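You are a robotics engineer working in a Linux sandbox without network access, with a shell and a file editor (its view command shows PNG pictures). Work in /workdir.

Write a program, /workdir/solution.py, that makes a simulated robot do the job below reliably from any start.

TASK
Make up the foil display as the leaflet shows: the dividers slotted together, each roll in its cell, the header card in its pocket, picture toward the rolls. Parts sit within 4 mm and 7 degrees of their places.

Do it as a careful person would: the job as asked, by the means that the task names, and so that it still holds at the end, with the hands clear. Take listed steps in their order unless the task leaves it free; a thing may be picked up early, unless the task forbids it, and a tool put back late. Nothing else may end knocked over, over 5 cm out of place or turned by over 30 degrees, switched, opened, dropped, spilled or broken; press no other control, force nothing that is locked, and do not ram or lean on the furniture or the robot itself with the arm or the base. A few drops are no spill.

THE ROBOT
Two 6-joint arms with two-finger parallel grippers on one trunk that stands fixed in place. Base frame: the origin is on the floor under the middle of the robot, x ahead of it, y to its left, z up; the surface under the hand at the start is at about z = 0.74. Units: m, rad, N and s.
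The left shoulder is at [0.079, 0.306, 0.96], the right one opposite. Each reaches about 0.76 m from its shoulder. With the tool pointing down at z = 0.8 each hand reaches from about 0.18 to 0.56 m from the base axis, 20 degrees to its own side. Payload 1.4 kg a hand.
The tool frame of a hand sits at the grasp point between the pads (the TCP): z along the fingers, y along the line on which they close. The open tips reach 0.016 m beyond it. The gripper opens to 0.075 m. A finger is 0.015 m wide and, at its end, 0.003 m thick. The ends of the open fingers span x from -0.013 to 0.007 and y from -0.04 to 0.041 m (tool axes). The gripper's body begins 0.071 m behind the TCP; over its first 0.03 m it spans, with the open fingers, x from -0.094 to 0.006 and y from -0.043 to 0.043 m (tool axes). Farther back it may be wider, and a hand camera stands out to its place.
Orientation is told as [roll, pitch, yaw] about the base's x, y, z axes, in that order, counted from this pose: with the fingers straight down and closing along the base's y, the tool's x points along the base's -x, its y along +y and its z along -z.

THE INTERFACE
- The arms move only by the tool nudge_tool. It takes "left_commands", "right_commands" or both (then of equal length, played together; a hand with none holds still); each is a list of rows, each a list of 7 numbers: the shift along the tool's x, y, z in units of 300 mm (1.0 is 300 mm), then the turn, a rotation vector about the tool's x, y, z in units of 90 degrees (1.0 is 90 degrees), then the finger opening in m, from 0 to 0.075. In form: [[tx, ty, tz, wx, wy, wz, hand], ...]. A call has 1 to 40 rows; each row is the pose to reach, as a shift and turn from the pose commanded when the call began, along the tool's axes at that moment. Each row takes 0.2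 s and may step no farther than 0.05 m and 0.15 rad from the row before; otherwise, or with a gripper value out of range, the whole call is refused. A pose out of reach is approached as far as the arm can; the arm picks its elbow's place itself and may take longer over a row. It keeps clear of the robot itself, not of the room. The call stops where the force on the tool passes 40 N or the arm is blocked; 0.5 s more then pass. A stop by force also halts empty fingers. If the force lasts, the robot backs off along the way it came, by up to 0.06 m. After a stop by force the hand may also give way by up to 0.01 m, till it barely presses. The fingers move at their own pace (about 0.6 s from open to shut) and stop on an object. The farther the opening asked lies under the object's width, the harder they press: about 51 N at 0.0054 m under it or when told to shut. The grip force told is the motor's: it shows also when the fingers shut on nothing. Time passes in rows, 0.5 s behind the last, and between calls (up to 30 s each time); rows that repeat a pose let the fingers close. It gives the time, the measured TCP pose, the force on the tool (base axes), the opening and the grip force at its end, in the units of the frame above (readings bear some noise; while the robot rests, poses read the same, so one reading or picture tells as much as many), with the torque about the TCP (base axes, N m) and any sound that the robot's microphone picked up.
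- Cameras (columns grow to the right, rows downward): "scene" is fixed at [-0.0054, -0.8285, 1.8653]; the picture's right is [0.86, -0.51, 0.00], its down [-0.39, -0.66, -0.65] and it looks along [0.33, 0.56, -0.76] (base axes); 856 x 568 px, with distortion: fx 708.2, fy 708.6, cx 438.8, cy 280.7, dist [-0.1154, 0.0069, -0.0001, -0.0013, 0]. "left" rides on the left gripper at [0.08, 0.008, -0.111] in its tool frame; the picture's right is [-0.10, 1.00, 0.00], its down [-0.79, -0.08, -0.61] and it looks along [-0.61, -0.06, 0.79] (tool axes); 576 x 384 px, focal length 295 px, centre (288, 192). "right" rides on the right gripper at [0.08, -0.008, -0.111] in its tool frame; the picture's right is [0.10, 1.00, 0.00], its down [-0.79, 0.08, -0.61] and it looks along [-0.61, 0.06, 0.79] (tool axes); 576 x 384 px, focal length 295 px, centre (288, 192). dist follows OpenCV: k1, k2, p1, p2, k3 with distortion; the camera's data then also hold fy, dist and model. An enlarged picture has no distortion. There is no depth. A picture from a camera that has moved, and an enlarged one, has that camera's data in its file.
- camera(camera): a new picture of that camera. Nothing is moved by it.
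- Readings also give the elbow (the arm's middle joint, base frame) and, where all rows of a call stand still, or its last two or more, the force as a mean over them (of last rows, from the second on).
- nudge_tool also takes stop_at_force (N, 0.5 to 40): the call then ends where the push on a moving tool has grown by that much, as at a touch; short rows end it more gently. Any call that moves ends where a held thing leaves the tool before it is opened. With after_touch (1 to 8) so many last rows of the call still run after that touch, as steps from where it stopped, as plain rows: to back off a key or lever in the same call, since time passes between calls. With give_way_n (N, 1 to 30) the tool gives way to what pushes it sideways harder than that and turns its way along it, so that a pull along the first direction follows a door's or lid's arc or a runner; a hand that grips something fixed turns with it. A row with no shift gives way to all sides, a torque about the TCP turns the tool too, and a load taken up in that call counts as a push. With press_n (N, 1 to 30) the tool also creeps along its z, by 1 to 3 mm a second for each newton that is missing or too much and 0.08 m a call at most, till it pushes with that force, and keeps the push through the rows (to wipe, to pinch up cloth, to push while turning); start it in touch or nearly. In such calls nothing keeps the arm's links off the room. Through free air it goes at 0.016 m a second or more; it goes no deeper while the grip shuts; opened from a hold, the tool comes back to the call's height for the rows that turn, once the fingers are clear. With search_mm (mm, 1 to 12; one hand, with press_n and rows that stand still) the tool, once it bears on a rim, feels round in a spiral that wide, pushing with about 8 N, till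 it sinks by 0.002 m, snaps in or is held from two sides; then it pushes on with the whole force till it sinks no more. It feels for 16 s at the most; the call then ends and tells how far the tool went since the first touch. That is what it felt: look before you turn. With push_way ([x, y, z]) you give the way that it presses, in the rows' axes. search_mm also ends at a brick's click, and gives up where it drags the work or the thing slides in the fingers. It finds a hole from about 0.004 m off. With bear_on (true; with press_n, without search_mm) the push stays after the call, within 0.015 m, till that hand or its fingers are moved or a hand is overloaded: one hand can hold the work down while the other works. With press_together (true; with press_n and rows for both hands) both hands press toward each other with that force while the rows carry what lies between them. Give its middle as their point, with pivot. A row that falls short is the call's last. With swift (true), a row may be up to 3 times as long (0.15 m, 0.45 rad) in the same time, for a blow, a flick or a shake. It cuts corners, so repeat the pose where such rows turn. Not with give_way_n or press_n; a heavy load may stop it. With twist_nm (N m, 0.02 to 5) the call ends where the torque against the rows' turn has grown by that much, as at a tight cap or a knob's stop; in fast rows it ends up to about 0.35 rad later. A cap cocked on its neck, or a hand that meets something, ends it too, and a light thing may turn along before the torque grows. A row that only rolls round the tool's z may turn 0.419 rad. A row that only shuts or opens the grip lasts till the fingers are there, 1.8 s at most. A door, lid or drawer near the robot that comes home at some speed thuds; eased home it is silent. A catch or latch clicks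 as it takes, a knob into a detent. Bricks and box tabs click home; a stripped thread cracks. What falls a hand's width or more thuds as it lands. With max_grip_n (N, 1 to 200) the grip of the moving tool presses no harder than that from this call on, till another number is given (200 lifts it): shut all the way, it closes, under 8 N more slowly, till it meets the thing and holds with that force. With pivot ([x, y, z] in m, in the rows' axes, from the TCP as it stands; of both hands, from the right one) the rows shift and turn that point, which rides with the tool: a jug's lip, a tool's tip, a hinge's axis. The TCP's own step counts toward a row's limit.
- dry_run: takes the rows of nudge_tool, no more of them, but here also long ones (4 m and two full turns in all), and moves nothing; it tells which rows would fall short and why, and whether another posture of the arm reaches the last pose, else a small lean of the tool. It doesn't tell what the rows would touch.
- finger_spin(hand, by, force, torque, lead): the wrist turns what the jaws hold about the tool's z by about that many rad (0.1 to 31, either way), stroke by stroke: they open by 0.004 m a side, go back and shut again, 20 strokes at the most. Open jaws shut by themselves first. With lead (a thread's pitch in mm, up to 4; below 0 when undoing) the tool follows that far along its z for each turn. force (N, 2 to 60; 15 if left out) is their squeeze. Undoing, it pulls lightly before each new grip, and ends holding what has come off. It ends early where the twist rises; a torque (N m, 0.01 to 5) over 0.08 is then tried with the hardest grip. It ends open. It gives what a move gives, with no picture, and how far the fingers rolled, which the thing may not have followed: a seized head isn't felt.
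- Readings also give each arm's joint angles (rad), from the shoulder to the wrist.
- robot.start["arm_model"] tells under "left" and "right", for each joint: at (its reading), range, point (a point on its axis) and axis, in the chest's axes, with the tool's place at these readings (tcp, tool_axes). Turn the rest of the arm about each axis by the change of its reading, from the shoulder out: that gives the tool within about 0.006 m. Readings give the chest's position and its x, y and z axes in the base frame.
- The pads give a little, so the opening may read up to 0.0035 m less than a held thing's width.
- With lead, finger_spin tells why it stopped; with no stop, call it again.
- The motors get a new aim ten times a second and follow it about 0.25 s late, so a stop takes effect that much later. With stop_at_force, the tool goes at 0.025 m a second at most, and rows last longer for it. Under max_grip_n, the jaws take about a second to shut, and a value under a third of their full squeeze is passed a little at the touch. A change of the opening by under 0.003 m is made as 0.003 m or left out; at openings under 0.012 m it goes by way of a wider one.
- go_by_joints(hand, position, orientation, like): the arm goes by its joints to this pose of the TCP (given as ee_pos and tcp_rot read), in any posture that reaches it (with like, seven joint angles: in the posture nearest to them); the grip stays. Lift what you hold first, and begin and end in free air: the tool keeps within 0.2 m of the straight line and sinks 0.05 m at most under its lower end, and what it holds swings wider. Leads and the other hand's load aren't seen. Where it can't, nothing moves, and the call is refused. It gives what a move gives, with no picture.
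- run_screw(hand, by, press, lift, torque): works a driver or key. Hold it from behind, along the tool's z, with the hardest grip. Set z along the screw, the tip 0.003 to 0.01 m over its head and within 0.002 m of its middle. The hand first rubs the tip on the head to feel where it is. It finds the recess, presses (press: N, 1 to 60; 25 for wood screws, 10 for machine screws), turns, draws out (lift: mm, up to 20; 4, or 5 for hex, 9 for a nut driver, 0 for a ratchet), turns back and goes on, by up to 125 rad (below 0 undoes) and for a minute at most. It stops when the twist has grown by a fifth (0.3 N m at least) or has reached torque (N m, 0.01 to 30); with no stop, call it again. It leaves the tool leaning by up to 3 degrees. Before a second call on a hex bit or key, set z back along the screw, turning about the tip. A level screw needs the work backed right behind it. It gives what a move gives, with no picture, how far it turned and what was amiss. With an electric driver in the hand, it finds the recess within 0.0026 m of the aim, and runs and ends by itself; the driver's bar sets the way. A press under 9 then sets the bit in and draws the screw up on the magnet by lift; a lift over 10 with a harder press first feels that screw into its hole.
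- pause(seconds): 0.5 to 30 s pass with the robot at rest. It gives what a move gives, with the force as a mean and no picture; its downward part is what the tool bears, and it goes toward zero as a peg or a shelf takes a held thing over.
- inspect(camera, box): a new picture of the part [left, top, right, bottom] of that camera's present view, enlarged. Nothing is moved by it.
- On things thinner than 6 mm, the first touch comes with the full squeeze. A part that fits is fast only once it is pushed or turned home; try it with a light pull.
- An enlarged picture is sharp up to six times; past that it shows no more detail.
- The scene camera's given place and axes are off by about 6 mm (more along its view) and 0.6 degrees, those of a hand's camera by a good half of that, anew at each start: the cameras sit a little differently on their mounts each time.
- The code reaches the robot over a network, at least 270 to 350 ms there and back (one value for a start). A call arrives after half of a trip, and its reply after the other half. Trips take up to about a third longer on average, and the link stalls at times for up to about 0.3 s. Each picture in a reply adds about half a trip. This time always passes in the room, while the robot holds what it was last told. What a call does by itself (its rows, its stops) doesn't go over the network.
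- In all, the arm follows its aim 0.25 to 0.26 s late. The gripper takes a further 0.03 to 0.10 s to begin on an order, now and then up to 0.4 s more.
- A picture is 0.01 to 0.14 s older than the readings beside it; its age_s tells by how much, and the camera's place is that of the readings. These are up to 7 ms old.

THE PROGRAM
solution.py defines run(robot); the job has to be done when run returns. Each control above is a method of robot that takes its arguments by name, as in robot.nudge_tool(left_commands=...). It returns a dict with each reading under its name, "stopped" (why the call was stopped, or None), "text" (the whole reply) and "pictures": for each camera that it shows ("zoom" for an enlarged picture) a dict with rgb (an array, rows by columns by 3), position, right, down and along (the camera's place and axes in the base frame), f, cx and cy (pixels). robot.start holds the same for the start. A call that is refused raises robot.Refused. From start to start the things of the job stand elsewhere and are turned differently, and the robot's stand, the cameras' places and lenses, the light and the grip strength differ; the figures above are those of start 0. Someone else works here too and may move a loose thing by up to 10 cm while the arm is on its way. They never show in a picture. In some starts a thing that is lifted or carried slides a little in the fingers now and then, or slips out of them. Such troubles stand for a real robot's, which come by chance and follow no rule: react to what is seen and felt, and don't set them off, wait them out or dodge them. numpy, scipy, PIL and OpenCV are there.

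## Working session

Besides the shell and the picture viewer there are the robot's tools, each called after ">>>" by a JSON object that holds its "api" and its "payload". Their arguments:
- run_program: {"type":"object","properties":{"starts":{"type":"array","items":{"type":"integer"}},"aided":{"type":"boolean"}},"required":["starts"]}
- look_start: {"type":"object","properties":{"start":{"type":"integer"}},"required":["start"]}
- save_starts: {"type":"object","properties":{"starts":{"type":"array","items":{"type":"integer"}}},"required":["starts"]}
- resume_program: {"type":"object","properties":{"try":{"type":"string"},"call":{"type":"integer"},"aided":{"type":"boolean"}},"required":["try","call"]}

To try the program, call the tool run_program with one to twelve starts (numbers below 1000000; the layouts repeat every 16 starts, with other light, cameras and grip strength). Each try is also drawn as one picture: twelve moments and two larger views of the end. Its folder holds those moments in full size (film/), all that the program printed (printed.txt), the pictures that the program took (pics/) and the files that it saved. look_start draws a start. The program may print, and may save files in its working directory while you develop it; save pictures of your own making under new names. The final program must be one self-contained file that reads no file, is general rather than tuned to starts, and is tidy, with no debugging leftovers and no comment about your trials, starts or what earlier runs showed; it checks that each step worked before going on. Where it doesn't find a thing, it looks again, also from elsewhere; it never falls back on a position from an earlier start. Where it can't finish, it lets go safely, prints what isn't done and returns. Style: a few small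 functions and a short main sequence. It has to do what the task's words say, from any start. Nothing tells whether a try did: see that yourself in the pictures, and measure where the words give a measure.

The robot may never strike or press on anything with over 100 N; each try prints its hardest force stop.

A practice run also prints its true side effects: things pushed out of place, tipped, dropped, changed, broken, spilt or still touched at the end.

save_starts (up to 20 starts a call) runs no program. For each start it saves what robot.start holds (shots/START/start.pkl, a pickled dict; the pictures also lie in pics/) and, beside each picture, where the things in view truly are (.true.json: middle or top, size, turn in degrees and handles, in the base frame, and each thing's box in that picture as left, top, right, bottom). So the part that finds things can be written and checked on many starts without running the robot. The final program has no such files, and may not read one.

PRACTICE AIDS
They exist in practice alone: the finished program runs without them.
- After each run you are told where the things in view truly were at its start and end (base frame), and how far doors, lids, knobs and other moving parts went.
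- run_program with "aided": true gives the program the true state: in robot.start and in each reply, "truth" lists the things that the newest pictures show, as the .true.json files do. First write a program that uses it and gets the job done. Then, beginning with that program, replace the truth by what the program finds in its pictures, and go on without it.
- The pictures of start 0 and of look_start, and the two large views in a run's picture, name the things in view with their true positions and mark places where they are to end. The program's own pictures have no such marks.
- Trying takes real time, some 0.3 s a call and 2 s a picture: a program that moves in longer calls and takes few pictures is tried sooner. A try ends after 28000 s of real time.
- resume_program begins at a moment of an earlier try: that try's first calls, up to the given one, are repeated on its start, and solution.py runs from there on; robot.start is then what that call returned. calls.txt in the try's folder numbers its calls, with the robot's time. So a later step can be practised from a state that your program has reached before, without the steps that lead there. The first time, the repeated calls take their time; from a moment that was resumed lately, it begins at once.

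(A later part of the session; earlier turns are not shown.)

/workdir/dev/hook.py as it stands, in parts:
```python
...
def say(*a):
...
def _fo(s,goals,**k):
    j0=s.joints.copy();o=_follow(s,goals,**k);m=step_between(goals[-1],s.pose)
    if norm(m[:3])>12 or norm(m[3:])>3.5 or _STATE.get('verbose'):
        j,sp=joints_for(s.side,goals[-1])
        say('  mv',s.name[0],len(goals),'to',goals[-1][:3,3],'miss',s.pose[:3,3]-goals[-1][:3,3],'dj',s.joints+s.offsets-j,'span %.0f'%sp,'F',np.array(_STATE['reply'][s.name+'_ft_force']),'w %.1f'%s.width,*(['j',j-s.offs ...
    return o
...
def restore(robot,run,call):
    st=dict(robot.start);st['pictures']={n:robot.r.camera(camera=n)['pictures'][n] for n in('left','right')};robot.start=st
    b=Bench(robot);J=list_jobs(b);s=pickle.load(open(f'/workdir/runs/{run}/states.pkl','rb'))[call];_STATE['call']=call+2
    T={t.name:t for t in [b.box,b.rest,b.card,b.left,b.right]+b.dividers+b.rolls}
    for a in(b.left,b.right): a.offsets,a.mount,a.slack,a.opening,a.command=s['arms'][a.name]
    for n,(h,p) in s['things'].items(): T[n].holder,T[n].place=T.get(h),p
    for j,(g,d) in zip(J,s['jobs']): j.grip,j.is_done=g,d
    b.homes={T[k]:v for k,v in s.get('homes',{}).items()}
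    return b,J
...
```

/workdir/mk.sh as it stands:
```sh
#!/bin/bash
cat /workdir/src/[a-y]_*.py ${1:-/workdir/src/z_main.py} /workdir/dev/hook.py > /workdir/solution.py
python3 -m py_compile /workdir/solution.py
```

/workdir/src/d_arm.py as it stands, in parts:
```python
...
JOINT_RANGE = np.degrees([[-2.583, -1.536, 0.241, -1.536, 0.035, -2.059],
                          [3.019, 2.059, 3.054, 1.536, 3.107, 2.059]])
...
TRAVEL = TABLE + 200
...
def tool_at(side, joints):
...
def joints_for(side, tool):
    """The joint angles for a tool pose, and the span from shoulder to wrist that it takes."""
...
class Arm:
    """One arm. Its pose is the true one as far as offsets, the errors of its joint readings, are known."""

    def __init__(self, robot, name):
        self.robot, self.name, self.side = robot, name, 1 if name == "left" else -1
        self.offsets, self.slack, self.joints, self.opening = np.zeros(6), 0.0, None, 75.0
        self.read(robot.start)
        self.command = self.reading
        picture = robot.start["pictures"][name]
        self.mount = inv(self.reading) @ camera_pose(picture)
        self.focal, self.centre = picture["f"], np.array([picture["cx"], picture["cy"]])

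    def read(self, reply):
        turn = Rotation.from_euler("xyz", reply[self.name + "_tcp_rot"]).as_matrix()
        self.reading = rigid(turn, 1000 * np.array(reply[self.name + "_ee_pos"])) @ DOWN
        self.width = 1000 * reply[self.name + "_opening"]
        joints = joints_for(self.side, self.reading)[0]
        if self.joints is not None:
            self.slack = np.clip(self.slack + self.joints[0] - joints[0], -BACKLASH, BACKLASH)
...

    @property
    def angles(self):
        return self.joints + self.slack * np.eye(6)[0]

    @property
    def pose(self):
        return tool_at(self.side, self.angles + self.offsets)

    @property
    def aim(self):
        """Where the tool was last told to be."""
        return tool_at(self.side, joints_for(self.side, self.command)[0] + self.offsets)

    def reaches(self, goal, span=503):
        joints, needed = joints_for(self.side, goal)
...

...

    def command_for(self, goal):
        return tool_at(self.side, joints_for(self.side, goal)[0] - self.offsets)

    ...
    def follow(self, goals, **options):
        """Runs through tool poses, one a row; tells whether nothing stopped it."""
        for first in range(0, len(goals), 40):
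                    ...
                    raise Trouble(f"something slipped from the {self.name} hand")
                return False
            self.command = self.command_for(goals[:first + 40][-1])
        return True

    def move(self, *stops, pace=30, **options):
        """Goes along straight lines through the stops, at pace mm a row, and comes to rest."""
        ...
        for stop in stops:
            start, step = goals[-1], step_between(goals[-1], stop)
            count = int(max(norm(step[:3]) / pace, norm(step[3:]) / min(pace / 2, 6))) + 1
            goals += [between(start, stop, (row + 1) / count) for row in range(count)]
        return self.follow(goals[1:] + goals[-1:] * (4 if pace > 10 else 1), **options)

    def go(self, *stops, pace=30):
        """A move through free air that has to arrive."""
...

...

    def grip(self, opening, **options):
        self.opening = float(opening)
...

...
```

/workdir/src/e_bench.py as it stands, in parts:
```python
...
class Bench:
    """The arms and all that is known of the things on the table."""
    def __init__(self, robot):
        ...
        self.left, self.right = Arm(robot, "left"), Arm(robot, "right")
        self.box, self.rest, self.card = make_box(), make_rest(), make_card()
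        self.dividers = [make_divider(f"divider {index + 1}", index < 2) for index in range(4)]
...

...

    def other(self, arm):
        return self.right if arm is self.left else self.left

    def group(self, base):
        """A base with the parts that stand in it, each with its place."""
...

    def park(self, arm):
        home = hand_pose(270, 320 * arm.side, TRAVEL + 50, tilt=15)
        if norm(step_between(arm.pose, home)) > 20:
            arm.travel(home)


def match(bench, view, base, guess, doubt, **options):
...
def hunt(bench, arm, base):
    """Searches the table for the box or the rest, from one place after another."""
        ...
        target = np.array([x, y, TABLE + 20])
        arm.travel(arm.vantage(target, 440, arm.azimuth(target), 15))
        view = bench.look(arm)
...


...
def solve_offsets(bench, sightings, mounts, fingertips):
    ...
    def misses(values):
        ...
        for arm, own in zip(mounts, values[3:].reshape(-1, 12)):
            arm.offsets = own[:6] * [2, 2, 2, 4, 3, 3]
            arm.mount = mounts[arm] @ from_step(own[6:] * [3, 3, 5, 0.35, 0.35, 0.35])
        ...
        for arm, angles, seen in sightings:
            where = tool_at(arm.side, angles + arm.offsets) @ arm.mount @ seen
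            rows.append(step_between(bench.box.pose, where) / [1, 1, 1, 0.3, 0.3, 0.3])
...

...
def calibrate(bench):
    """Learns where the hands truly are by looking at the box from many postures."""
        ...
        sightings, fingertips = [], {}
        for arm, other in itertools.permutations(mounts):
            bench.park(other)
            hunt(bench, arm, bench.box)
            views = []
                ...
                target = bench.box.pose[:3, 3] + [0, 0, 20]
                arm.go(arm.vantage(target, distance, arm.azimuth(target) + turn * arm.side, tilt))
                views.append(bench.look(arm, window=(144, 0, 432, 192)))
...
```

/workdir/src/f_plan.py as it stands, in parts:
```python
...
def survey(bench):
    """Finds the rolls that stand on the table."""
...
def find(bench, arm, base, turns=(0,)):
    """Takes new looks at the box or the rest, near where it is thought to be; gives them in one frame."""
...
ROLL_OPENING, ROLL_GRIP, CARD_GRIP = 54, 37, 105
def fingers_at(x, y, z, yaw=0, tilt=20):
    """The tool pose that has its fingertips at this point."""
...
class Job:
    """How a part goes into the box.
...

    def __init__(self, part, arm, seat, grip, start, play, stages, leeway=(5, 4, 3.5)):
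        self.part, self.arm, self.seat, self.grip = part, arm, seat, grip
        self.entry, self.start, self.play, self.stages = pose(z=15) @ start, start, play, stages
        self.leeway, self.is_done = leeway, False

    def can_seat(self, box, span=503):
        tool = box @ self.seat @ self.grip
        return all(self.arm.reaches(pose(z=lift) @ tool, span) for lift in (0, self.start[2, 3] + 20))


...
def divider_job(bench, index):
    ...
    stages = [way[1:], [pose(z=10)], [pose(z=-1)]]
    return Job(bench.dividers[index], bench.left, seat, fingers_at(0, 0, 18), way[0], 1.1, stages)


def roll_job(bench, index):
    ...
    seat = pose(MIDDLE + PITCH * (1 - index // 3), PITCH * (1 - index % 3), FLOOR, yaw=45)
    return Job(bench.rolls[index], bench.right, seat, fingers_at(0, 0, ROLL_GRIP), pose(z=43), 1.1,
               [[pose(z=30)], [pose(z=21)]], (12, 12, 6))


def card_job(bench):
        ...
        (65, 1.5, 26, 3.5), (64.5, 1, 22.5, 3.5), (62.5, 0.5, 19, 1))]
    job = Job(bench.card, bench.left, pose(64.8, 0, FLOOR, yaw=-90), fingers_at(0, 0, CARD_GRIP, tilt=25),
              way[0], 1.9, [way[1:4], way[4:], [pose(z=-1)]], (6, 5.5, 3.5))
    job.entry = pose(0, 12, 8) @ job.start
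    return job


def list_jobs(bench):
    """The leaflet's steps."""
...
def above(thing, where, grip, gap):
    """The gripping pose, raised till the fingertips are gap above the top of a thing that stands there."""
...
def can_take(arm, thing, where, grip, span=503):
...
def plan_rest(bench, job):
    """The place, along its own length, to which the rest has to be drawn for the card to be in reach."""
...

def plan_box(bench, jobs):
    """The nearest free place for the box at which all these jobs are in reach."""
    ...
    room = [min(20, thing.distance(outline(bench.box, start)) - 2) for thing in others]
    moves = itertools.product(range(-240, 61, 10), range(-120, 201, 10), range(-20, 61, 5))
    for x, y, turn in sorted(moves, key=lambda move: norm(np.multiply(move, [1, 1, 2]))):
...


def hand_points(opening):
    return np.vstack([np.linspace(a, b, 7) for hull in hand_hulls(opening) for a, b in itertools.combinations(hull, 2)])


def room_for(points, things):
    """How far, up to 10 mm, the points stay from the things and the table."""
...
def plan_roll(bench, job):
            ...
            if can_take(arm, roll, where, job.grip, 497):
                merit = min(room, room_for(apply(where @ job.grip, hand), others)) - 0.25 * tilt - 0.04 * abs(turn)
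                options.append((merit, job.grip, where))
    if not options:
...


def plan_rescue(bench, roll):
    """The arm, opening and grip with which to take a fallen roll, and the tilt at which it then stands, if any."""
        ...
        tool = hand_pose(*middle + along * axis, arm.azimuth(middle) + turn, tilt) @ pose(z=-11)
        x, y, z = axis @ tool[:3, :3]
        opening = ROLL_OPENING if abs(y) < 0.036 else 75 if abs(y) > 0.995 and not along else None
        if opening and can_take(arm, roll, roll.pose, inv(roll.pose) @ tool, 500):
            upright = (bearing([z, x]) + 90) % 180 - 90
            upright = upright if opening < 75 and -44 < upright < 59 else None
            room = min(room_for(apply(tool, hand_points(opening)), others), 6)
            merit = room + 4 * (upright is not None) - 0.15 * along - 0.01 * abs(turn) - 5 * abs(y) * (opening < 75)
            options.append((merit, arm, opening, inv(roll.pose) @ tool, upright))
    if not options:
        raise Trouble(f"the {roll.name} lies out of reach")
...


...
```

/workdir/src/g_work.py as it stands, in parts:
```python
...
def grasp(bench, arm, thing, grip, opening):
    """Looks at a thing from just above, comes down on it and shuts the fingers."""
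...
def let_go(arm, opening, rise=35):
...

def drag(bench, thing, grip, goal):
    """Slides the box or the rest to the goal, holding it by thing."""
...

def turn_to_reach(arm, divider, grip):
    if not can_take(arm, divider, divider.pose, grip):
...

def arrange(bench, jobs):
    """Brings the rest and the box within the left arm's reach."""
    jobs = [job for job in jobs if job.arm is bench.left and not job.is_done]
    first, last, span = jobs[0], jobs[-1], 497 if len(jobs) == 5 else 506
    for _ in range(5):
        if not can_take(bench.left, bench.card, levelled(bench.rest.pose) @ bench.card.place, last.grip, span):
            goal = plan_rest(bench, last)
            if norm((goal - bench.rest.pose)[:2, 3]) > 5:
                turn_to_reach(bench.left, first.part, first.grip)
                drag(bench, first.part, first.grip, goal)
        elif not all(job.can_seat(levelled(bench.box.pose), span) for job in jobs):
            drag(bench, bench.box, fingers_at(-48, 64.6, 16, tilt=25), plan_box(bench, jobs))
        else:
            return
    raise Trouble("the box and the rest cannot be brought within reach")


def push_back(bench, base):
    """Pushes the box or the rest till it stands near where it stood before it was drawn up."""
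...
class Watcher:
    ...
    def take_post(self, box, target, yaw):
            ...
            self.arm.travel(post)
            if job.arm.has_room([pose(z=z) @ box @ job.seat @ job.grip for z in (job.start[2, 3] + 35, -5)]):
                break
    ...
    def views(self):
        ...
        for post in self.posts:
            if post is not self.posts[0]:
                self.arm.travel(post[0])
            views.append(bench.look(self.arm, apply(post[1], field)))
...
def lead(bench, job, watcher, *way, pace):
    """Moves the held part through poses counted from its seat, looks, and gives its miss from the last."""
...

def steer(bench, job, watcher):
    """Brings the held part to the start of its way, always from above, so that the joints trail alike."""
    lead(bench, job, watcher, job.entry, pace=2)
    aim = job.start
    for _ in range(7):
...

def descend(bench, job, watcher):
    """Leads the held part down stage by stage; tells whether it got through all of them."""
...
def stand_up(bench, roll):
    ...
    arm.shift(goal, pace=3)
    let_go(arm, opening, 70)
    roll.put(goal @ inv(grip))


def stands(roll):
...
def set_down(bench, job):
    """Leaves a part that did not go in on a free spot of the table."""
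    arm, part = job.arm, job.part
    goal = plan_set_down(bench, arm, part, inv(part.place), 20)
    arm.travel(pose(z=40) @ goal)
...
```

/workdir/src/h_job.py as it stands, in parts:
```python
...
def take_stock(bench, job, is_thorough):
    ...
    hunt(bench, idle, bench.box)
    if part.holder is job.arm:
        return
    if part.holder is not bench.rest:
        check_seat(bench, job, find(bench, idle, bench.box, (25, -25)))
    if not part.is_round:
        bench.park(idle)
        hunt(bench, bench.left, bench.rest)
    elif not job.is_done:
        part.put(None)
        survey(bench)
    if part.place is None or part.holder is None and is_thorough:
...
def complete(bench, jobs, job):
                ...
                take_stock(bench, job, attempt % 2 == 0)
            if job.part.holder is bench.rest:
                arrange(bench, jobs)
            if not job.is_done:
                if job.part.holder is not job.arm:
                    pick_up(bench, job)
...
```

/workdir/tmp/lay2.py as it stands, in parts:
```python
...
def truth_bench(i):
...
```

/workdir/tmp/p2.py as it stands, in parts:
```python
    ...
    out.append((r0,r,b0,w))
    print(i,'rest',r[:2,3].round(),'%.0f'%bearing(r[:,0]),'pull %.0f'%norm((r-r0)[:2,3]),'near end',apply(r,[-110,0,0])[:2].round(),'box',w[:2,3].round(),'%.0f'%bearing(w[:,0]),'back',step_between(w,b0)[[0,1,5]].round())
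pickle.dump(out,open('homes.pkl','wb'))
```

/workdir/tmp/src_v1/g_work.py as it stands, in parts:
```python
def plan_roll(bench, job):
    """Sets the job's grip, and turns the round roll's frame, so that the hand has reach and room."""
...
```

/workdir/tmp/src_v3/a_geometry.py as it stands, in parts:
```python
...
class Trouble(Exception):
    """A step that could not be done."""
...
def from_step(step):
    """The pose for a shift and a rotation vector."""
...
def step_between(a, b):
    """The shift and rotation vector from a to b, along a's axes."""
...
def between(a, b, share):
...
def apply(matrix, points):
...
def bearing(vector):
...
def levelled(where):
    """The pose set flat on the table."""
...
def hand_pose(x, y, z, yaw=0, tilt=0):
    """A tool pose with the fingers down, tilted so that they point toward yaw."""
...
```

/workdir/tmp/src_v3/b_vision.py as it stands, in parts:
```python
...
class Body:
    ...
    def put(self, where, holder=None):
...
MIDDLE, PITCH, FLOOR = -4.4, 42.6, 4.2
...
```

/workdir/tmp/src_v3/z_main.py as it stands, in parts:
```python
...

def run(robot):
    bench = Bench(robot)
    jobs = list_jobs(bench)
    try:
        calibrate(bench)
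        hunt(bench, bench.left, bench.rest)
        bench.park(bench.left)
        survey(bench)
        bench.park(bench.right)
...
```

View /workdir/tmp/a.png

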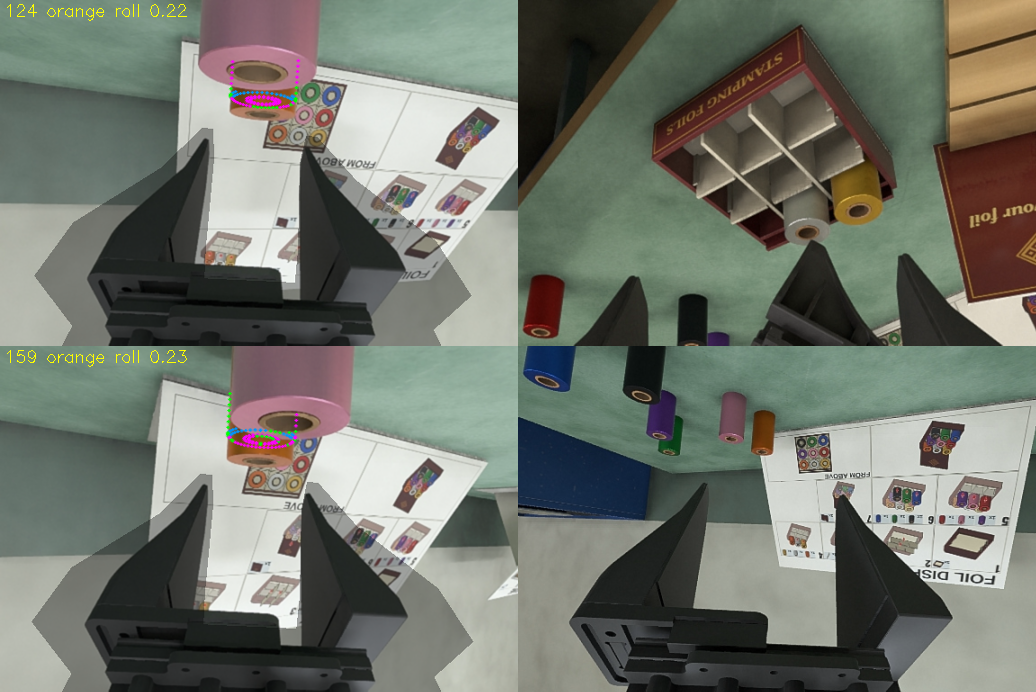

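```bash
cd /workdir && cp -r src tmp/src_v4 && python3 - <<'E'
import re
def sub(f,a,b,n=1):
    s=open(f).read();assert s.count(a)>=1,(f,a);assert n==0 or s.count(a)==n,(f,a,s.count(a));open(f,'w').write(s.replace(a,b))
f='src/d_arm.py'
sub(f,'''    """One arm. Its pose is the true one as far as offsets, the errors of its joint readings, are known."""

    def __init__(self, robot, name):
        self.robot, self.name, self.side = robot, name, 1 if name == "left" else -1
        self.offsets, self.slack, self.joints, self.opening = np.zeros(6), 0.0, None, 75.0
''','''    """One arm. Its pose is the true one as far as the errors of its joint readings are known."""

    def __init__(self, robot, name):
        self.robot, self.name, self.side = robot, name, 1 if name == "left" else -1
        self.partner, self.slack, self.joints, self.opening = None, 0.0, None, 75.0
        self.set_offsets(np.zeros(6))
''')
sub(f,'''    def read(self, reply):''','''    def set_offsets(self, offsets):
        """Takes the joints' errors as known; they turn the tool, but hardly shift it, in front of the shoulder."""
        front = joints_for(self.side, hand_pose(340, 300 * self.side, 970))[0]
        shift = (tool_at(self.side, front) - tool_at(self.side, front + offsets))[:3, 3]
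        self.offsets, self.stand = offsets, pose(*shift + [-4.5, 3 * self.side, 0])

    def read(self, reply):''')
sub(f,'''    @property
    def pose(self):
        return tool_at(self.side, self.angles + self.offsets)

    @property
    def aim(self):
        """Where the tool was last told to be."""
        return tool_at(self.side, joints_for(self.side, self.command)[0] + self.offsets)

    def reaches(self, goal, span=503):
        joints, needed = joints_for(self.side, goal)
        joints -= self.offsets
        return needed < span and all(joints > JOINT_RANGE[0] + 3) and all(joints < JOINT_RANGE[1] - 3)
''','''    def pose_at(self, angles):
        return self.stand @ tool_at(self.side, angles + self.offsets)

    def angles_for(self, goal):
        joints, span = joints_for(self.side, inv(self.stand) @ goal)
        return joints - self.offsets, span

    @property
    def pose(self):
        return self.pose_at(self.angles)

    @property
    def aim(self):
        """Where the tool was last told to be."""
        return self.pose_at(joints_for(self.side, self.command)[0])

    def reaches(self, goal, span=503):
        angles, needed = self.angles_for(goal)
        return needed < span and all(angles > JOINT_RANGE[0] + 3) and all(angles < JOINT_RANGE[1] - 3)
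''')
sub(f,'''tool_at(self.side, joints_for(self.side, goal)[0] - self.offsets)''','''tool_at(self.side, self.angles_for(goal)[0])''')
sub(f,'''"""Runs through tool poses, one a row; tells whether nothing stopped it."""''','''"""Runs through tool poses, one a row; gives the robot's report if it did not get through."""''')
sub(f,'''                return False
            self.command = self.command_for(goals[:first + 40][-1])
        return True
''','''                return reply["text"]
            self.command = self.command_for(goals[:first + 40][-1])
        return ""
''')
s=open(f).read()
a=s.index('    def go(self');b=s.index('    def grip(self')
s=s[:a]+'''    def lifted(self, tool, height):
        """The tool pose raised to that height, or as near to it as the arm reaches."""
        poses = (pose(z=lift) @ tool for lift in np.arange(height - tool[2, 3], 0, -5))
        return next((raised for raised in poses if self.reaches(raised, 508)), tool)

    def travel(self, goal, height=TRAVEL):
        """Rises to height, crosses and comes down on the goal. An empty hand that is in the way draws back."""
        via, over = self.lifted(self.aim, height), self.lifted(goal, height)
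        for _ in range(5):
            report = self.move(via, over, goal)
            miss = step_between(self.pose, goal)
            if not report and norm(miss[:3]) < 15 and norm(miss[3:]) < 5:
                return
            if "other arm" in report and self.partner.opening:
                self.partner.move(pose(0, -60 * self.side, 25) @ self.partner.aim)
                via = self.lifted(self.aim, height)
            elif "out of reach" in report:
                via = self.pose_at((self.angles + self.angles_for(over)[0]) / 2)
            elif report:
                break
            else:
                via = over = goal
        raise Trouble(f"the {self.name} hand is held up")

    def park(self):
        home = hand_pose(270, 320 * self.side, TRAVEL + 50, tilt=15)
        if norm(step_between(self.pose, home)) > 20:
            self.travel(home)

    def shift(self, *stops, pace=4, **options):
        """Goes slowly through the stops, allowing for how far the tool now trails its aim."""
        lag = step_between(self.pose, self.aim)
        lag = from_step(lag * 18 / max(18, norm(lag[:3])))
        self.move(*[stop @ lag for stop in stops], pace=pace, **options)

'''+s[b:]
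s=s.replace('''            start, step = goals[-1], step_between(goals[-1], stop)
            count = int(max(norm(step[:3]) / pace, norm(step[3:]) / min(pace / 2, 6))) + 1
''','''            start, step = goals[-1], step_between(goals[-1], stop)
            count = int(max(norm(step[:3]) / pace, norm(step[3:]) / min(pace / 2, 6)) + 0.999)
''')
open(f,'w').write(s)

f='src/e_bench.py'
sub(f,'''        self.box, self.rest, self.card =''','''        self.left.partner, self.right.partner = self.right, self.left
        self.box, self.rest, self.card =''')
sub(f,'''    def other(self, arm):
        return self.right if arm is self.left else self.left

''','')
sub(f,'''
    def park(self, arm):
        home = hand_pose(270, 320 * arm.side, TRAVEL + 50, tilt=15)
        if norm(step_between(arm.pose, home)) > 20:
            arm.travel(home)
''','')
sub(f,'arm.offsets = own[:6] * [2, 2, 2, 4, 3, 3]','arm.set_offsets(own[:6] * [1, 1, 1.2, 4, 3, 3])')
sub(f,'where = tool_at(arm.side, angles + arm.offsets) @ arm.mount @ seen','where = arm.pose_at(angles) @ arm.mount @ seen')
sub(f,'''        for arm, other in itertools.permutations(mounts):
            bench.park(other)
''','''        for arm in mounts:
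            arm.partner.park()
''')
sub(f,'arm.go(arm.vantage','arm.travel(arm.vantage')
for f in('src/f_plan.py','src/g_work.py','src/h_job.py','src/z_main.py'):
    s=open(f).read()
    s=re.sub(r'bench\.other\(([\w.]+)\)',r'\1.partner',s)
    s=re.sub(r'bench\.park\(([\w.]+)\)',r'\1.park()',s)
    open(f,'w').write(s)

f='src/f_plan.py'
sub(f,'for lift in (0, self.start[2, 3] + 20))','for lift in (0, self.entry[2, 3] + 10))')
sub(f,'''    return Job(bench.rolls[index], bench.right, seat, fingers_at(0, 0, ROLL_GRIP), pose(z=43), 1.1,
               [[pose(z=30)], [pose(z=21)]], (12, 12, 6))
''','''    return Job(bench.rolls[index], bench.right, seat, fingers_at(0, 0, ROLL_GRIP, tilt=40), pose(z=73),
               pose(z=43), 1.1, [[pose(z=30)], [pose(z=21)]], (12, 12, 6))
''')
sub(f,'''    def __init__(self, part, arm, seat, grip, start, play, stages, leeway=(5, 4, 3.5)):
        self.part, self.arm, self.seat, self.grip = part, arm, seat, grip
        self.entry, self.start, self.play, self.stages = pose(z=15) @ start, start, play, stages
''','''    def __init__(self, part, arm, seat, grip, entry, start, play, stages, leeway):
        self.part, self.arm, self.seat, self.grip = part, arm, seat, grip
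        self.entry, self.start, self.play, self.stages = entry, start, play, stages
''')
sub(f,'''    return Job(bench.dividers[index], bench.left, seat, fingers_at(0, 0, 18), way[0], 1.1, stages)''',
'''    return Job(bench.dividers[index], bench.left, seat, fingers_at(0, 0, 18), pose(z=15) @ way[0],
               way[0], 1.1, stages, (5, 4, 3.5))''')
sub(f,'''    job = Job(bench.card, bench.left, pose(64.8, 0, FLOOR, yaw=-90), fingers_at(0, 0, CARD_GRIP, tilt=25),
              way[0], 1.9, [way[1:4], way[4:], [pose(z=-1)]], (6, 5.5, 3.5))
    job.entry = pose(0, 12, 8) @ job.start
    return job
''','''    return Job(bench.card, bench.left, pose(64.8, 0, FLOOR, yaw=-90), fingers_at(0, 0, CARD_GRIP, tilt=25),
               pose(0, 12, 8) @ way[0], way[0], 1.9, [way[1:4], way[4:], [pose(z=-1)]], (6, 5.5, 3.5))
''')
sub(f,'''def plan_box(bench, jobs):''','''def plan_box(bench, jobs, turns):''')
sub(f,'range(-120, 201, 10), range(-20, 61, 5))','range(-120, 201, 10), turns)')
sub(f,'''def hand_points(opening):''','''def plan_drag(bench, jobs):
    """An empty hand, what it holds the box by (a wall, or the middle roll of a full box), its grip and the goal."""
    thing, turns = bench.box, range(-20, 61, 5)
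    grips = [fingers_at(-48, 64.6 * side, 16, tilt=25) for side in (1, -1) if bench.rolls[4 - side].holder is not thing]
    if not grips:
        thing, turns, grips = bench.rolls[4], [0], [fingers_at(0, 0, 52, yaw, 35) for yaw in (-90, 0)]
    goal = plan_box(bench, jobs, turns)
    ends = [thing.pose, goal @ inv(bench.box.pose) @ thing.pose]
    for arm, grip in itertools.product((bench.left, bench.right), grips):
        if arm.opening and all(can_take(arm, thing, end, grip, 508) for end in ends):
            return arm, thing, grip, goal
    raise Trouble("the box is out of reach")


def hand_points(opening):''')
sub(f,'''                merit = min(room, room_for(apply(where @ job.grip, hand), others)) - 0.25 * tilt - 0.04 * abs(turn)
''','''                lens = above(roll, where, job.grip, 27) @ arm.mount[:, 3]
                view = room_for(np.linspace(lens[:3], apply(where, roll.middle), 20), others)
                clear = min(room, room_for(apply(where @ job.grip, hand), others))
                merit = clear + 0.1 * view - 0.25 * tilt - 0.04 * abs(turn)
''')
sub(f,'''def plan_rescue(bench, roll):''','''def standing_tilt(grip):
    """The tool's tilt at which a roll, held by its sides in that grip, stands upright."""
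    return (bearing(grip[2, [2, 0]]) + 90) % 180 - 90


def plan_rescue(bench, roll):''')
sub(f,'''        x, y, z = axis @ tool[:3, :3]
        opening = ROLL_OPENING if abs(y) < 0.036 else 75 if abs(y) > 0.995 and not along else None
        if opening and can_take(arm, roll, roll.pose, inv(roll.pose) @ tool, 500):
            upright = (bearing([z, x]) + 90) % 180 - 90
            upright = upright if opening < 75 and -44 < upright < 59 else None
            room = min(room_for(apply(tool, hand_points(opening)), others), 6)
            merit = room + 4 * (upright is not None) - 0.15 * along - 0.01 * abs(turn) - 5 * abs(y) * (opening < 75)
            options.append((merit, arm, opening, inv(roll.pose) @ tool, upright))
''','''        grip, skew = inv(roll.pose) @ tool, abs(axis @ tool[:3, 1])
        opening = ROLL_OPENING if skew < 0.036 else 75 if skew > 0.995 and not along else None
        if opening and can_take(arm, roll, roll.pose, grip, 500):
            upright = standing_tilt(grip) if opening < 75 and -44 < standing_tilt(grip) < 59 else None
            room = min(room_for(apply(tool, hand_points(opening)), others), 6)
            merit = room + 4 * (upright is not None) - 0.15 * along - 0.01 * abs(turn) - 5 * skew * (opening < 75)
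            options.append((merit, arm, opening, grip, upright))
''')

f='src/g_work.py'
s=open(f).read()
a=s.index('def drag(');b=s.index('def turn_to_reach')
s=s[:a]+'''def drag(bench, arm, thing, grip, goal):
    """Slides the box or the rest to the goal, holding it by thing."""
    base, opening = thing.holder or thing, 46 if thing.is_round else 22
    arm.partner.park()
    grasp(bench, arm, thing, grip, opening)
    bench.homes.setdefault(base, levelled(base.pose))
    end = pose(z=1) @ goal @ inv(levelled(base.pose)) @ arm.pose
    for _ in range(2):
        arm.shift(end, pace=10)
    arm.move(between(arm.pose, arm.aim, 0.6))
    let_go(arm, opening)
    base.put(goal)
    find(bench, arm, base)
    if arm is bench.right or bench.dividers[-1].holder is bench.box:
        arm.park()


'''+s[b:]
a=s.index('def arrange(');b=s.index('def push_back')
s=s[:a]+'''def arrange(bench, jobs):
    """Brings the rest and the box within reach for the jobs that are left."""
    left, card, coming = bench.left, jobs[-1], [job for job in jobs if not job.is_done]
    waiting = [job for job in jobs if job.part.holder is bench.rest and left.opening]
    for span in range(497, 506, 2) if len(waiting) == 5 else [506] * 5:
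        if card in waiting and not can_take(left, card.part, levelled(bench.rest.pose) @ card.part.place, card.grip, span):
            goal = plan_rest(bench, card)
            if norm((goal - bench.rest.pose)[:2, 3]) > 5:
                turn_to_reach(left, waiting[0].part, waiting[0].grip)
                drag(bench, left, waiting[0].part, waiting[0].grip, goal)
        elif not all(job.can_seat(levelled(bench.box.pose), span) for job in coming):
            drag(bench, *plan_drag(bench, coming))
        else:
            return
    raise Trouble("the box and the rest cannot be brought within reach")


'''+s[b:]
a=s.index('def steer(');b=s.index('def descend')
s=s[:a]+'''def steer(bench, job, watcher, goal, play):
    """Brings the held part to the goal, always from above, so that the joints trail alike.

    Tells whether it got there without landing on something.
    """
    aim = goal
    for _ in range(7):
        lead(bench, job, watcher, pose(z=13) @ aim, aim, pace=1.5)
        seat = bench.box.pose @ job.seat
        gaps = miss(job.part, seat @ goal)
        if gaps[2] > 12 or norm(gaps[:2]) < play and gaps[2] < 1.6 * play:
            break
        aim = between(inv(seat) @ job.part.pose, goal, 0.75 if max(gaps) < 2 else 1)
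    return gaps[2] <= 12


'''+s[b:]
open(f,'w').write(s)
sub(f,'''        steer(bench, job, watcher)
        if descend(bench, job, watcher):
            return
''','''        steer(bench, job, watcher, job.entry, 3.5)
        if steer(bench, job, watcher, job.start, job.play) and descend(bench, job, watcher):
            return
''')
sub(f,'for z in (job.start[2, 3] + 35, -5)]','for z in (job.entry[2, 3] + 25, -5)]')
sub(f,'''            if post is not self.posts[0]:
''','''            if norm(step_between(self.arm.aim, post[0])) > 10:
''')
sub(f,'''    let_go(arm, opening, 70)
    roll.put(goal @ inv(grip))
''','''    let_go(arm, opening, 70)
    roll.put(goal @ inv(grip))
    arm.park()
''')
sub(f,'inv(part.place), 20)','inv(part.place), standing_tilt(inv(part.place)) if part.is_round else 20)')
f='src/h_job.py'
sub(f,'''    if part.holder is job.arm:
        return
''','''    if part.holder is job.arm:
        if not part.is_round or norm(step_between(inv(job.grip), part.place)) < 14:
            return
        idle.park()
        set_down(bench, job)
        job.arm.park()
''')
sub(f,'''            if job.part.holder is bench.rest:
                arrange(bench, jobs)
            if not job.is_done:
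''','''            if not job.is_done:
                arrange(bench, jobs)
''')
f='dev/hook.py'
sub(f,"a.offsets,a.mount,a.slack,a.opening,a.command=s['arms'][a.name]","o,a.mount,a.slack,a.opening,a.command=s['arms'][a.name];a.set_offsets(o)")
sub(f,"j,sp=joints_for(s.side,goals[-1])","j,sp=s.angles_for(goals[-1])")
sub(f,"'dj',s.joints+s.offsets-j","'dj',s.joints-j")
sub(f,"['j',j-s.offsets]","['j',j]")
E
grep -n "Bench.park" src/*.py dev/x9.py; sed -n '/^def put_in/,/^def set_down/p' src/g_work.py
```

```text
src/z_main.py:28:    attempt(Bench.park, bench, bench.right)
src/z_main.py:32:        attempt(Bench.park, bench, arm)
dev/x9.py:13:    attempt(Bench.park, bench, bench.right)
dev/x9.py:17:        attempt(Bench.park, bench, arm)
def put_in(bench, job):
    arm, part = job.arm, job.part
    watcher = Watcher(bench, job)
    arm.travel(bench.box.pose @ job.seat @ pose(z=15) @ job.entry @ job.grip, carrying_height(part))
    insert(bench, job, watcher)
    let_go(arm, 43 if part.is_round else 14, 55 if part is bench.card else 35)
    part.put(None)
    check_seat(bench, job, watcher.views())


def set_down(bench, job):
```

```bash
cd /workdir && python3 - <<'E'
def sub(f,a,b,n=1):
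    s=open(f).read();assert s.count(a)>=1,(f,a);assert n==0 or s.count(a)==n,(f,a,s.count(a));open(f,'w').write(s.replace(a,b))
sub('src/g_work.py','''    if arm is bench.right or bench.dividers[-1].holder is bench.box:
        arm.park()
''','')
open('src/z_main.py','w').write('''

def clear_up(bench, jobs):
    """Empties the hands, puts back what was drawn up and parks the arms; says what of that fails."""
    steps = [(set_down, bench, job) for job in jobs if job.part.holder is job.arm] + [(bench.right.park,)]
    steps += [(push_back, bench, base) for base in bench.homes] + [(bench.left.park,), (bench.right.park,)]
    for step, *arguments in steps:
        try:
            step(*arguments)
        except (Trouble, bench.robot.Refused) as trouble:
            print(f"Not done: {trouble}.")


def run(robot):
    bench = Bench(robot)
    jobs = list_jobs(bench)
    try:
        calibrate(bench)
        hunt(bench, bench.left, bench.rest)
        bench.left.park()
        survey(bench)
        bench.right.park()
        for job in jobs:
            say('JOB', job.part.name)
            complete(bench, jobs, job)
    except (Trouble, robot.Refused) as trouble:
        print(f"Stopped: {trouble}.")
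    clear_up(bench, jobs)
    missing = [job.part.name for job in jobs if not job.is_done]
    print(f"Not put in: {', '.join(missing)}." if missing else "The display is made up.")
''')
s=open('src/z_main.py').read()
open('dev/x9.py','w').write(s[:s.index('def run')]+'''def run(robot):
    run_,call=open('/workdir/dev/resume.txt').read().split()
    bench,jobs=restore(robot,run_,int(call))
    for job in jobs:
        if not job.is_done:
            say('JOB',job.part.name);complete(bench,jobs,job)
    clear_up(bench,jobs)
''')
E
cat > tmp/p6.py <<'E'
from lay2 import *
for i in range(16):
    t=time.time();b=truth_bench(i);J=list_jobs(b)
    r0=b.rest.pose;b0=b.box.pose
    r=plan_rest(b,J[-1]);b.rest.put(r)
    old=plan_box(b,[j for j in J if j.arm is b.left],range(-20,61,5))
    try:
        arm,thing,grip,w=plan_drag(b,J)
    except Trouble as e: print(i,e);continue
    b.box.put(w);T=[]
    for j in J[4:13]:
        if j.part.place is None: T.append(-1);continue
        plan_roll(b,j);T.append(round(standing_tilt(j.grip)));j.part.put(w@j.seat,b.box)
    print(i,'pull %.0f'%norm((r-r0)[:2,3]),'box',w[:2,3].round(),'%.0f'%bearing(w[:,0]),'old',old[:2,3].round(),'%.0f'%bearing(old[:,0]),'from',b0[:2,3].round(),arm.name,grip[1,3].round(),T,'%.1fs'%(time.time()-t))
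E
cd tmp && python3 p6.py
```

```text
0 pull 110 box [407. -28.] 19 old [407. -28.] 19 from [467. -68.] left 65.0 [20, 20, 30, 20, 30, 20, 20, 20, 20] 19.7s
1 pull 30 box [436.  19.] 21 old [436.  19.] 21 from [526. -31.] left 65.0 [25, 25, 20, 20, 20, 20, 20, 25, 20] 21.2s
2 pull 140 box [412.  30.] 4 old [412.  30.] 4 from [492. -20.] left 65.0 [25, 20, 25, 20, 50, 20, 20, 20, 35] 14.6s
3 pull 90 box [463.  35.] 32 old [463.  35.] 32 from [493.  35.] left 65.0 [35, 35, 45, 25, 25, 20, 20, 45, 20] 15.8s
4 pull 60 box [430.  53.] 9 old [430.  53.] 9 from [500.  23.] left 65.0 [30, 25, 20, 25, 20, 20, 20, 20, 20] 20.6s
5 pull 60 box [462.  61.] 26 old [462.  61.] 26 from [532.  51.] left 65.0 [40, 35, 35, 30, 25, 25, 20, 20, 35] 15.1s
6 pull 70 box [386.  40.] -14 old [386.  40.] -14 from [436.  20.] left 65.0 [20, 20, 20, 20, 20, 20, 20, 20, 20] 19.5s
7 pull 70 box [419.  47.] 4 old [419.  47.] 4 from [469.  37.] left 65.0 [30, 25, 25, 20, 30, 20, 20, 20, 20] 19.9s
8 pull 0 box [411.  21.] 6 old [411.  21.] 6 from [451.  -9.] left 65.0 [25, 20, 20, 20, 20, 20, 20, 20, 20] 19.5s
9 pull 10 box [367.  15.] -10 old [367.  15.] -10 from [447. -25.] left 65.0 [20, 20, 20, 20, 30, 20, 20, 35, 20] 17.1s
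10 pull 70 box [428.  -6.] 24 old [428.  -6.] 24 from [528. -66.] left 65.0 [20, 20, 20, 20, 20, 20, 20, 20, 20] 23.2s
11 pull 40 box [450.  89.] 13 old [450.  89.] 13 from [510.  69.] left 65.0 [40, 35, 35, 30, 45, 20, 25, 30, 20] 13.7s
12 pull 90 box [434.  15.] 20 old [434.  15.] 20 from [474.   5.] left 65.0 [25, 25, 20, 20, 45, 20, 20, 30, 20] 20.5s
13 pull 110 box [423.  30.] 11 old [423.  30.] 11 from [513. -10.] left 65.0 [25, 20, 50, 20, 25, 20, 20, 25, 20] 16.7s
14 pull 60 box [398. 102.] -37 old [408. 102.] -47 from [578.  12.] left 65.0 [35, 25, 50, 35, 35, 25, 40, 35, 20] 8.9s
15 pull 100 box [394. -34.] 15 old [394. -34.] 15 from [444. -84.] left 65.0 [20, 20, 20, 20, 20, 20, 20, 30, 20] 17.8s
```

```bash
cd /workdir && ./mk.sh && wc -l solution.py && cd tmp && python3 - <<'E'
from lay2 import *
b=truth_bench(3)
for a in (b.left,b.right):
    a.set_offsets(np.array([.5,-.4,.8,3,-2,1.]));g=hand_pose(450,50*a.side,850,-30*a.side,20)
    print(step_between(g,a.pose_at(a.angles_for(g)[0])),a.stand[:3,3],a.lifted(g,TRAVEL)[:3,3],a.lifted(pose(z=200)@g,TRAVEL)[:3,3])
print(standing_tilt(fingers_at(0,0,37,tilt=33)))
E
```

```text
1543 solution.py
[ 0. -0.  0.  0.  0.  0.] [11.6 11.9 -1.8] [450.  50. 940.] [ 450.   50. 1050.]
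[ 0.  0.  0. -0.  0. -0.] [ 11.6 -11.9  -1.8] [450. -50. 940.] [ 450.  -50. 1050.]
33.0
```

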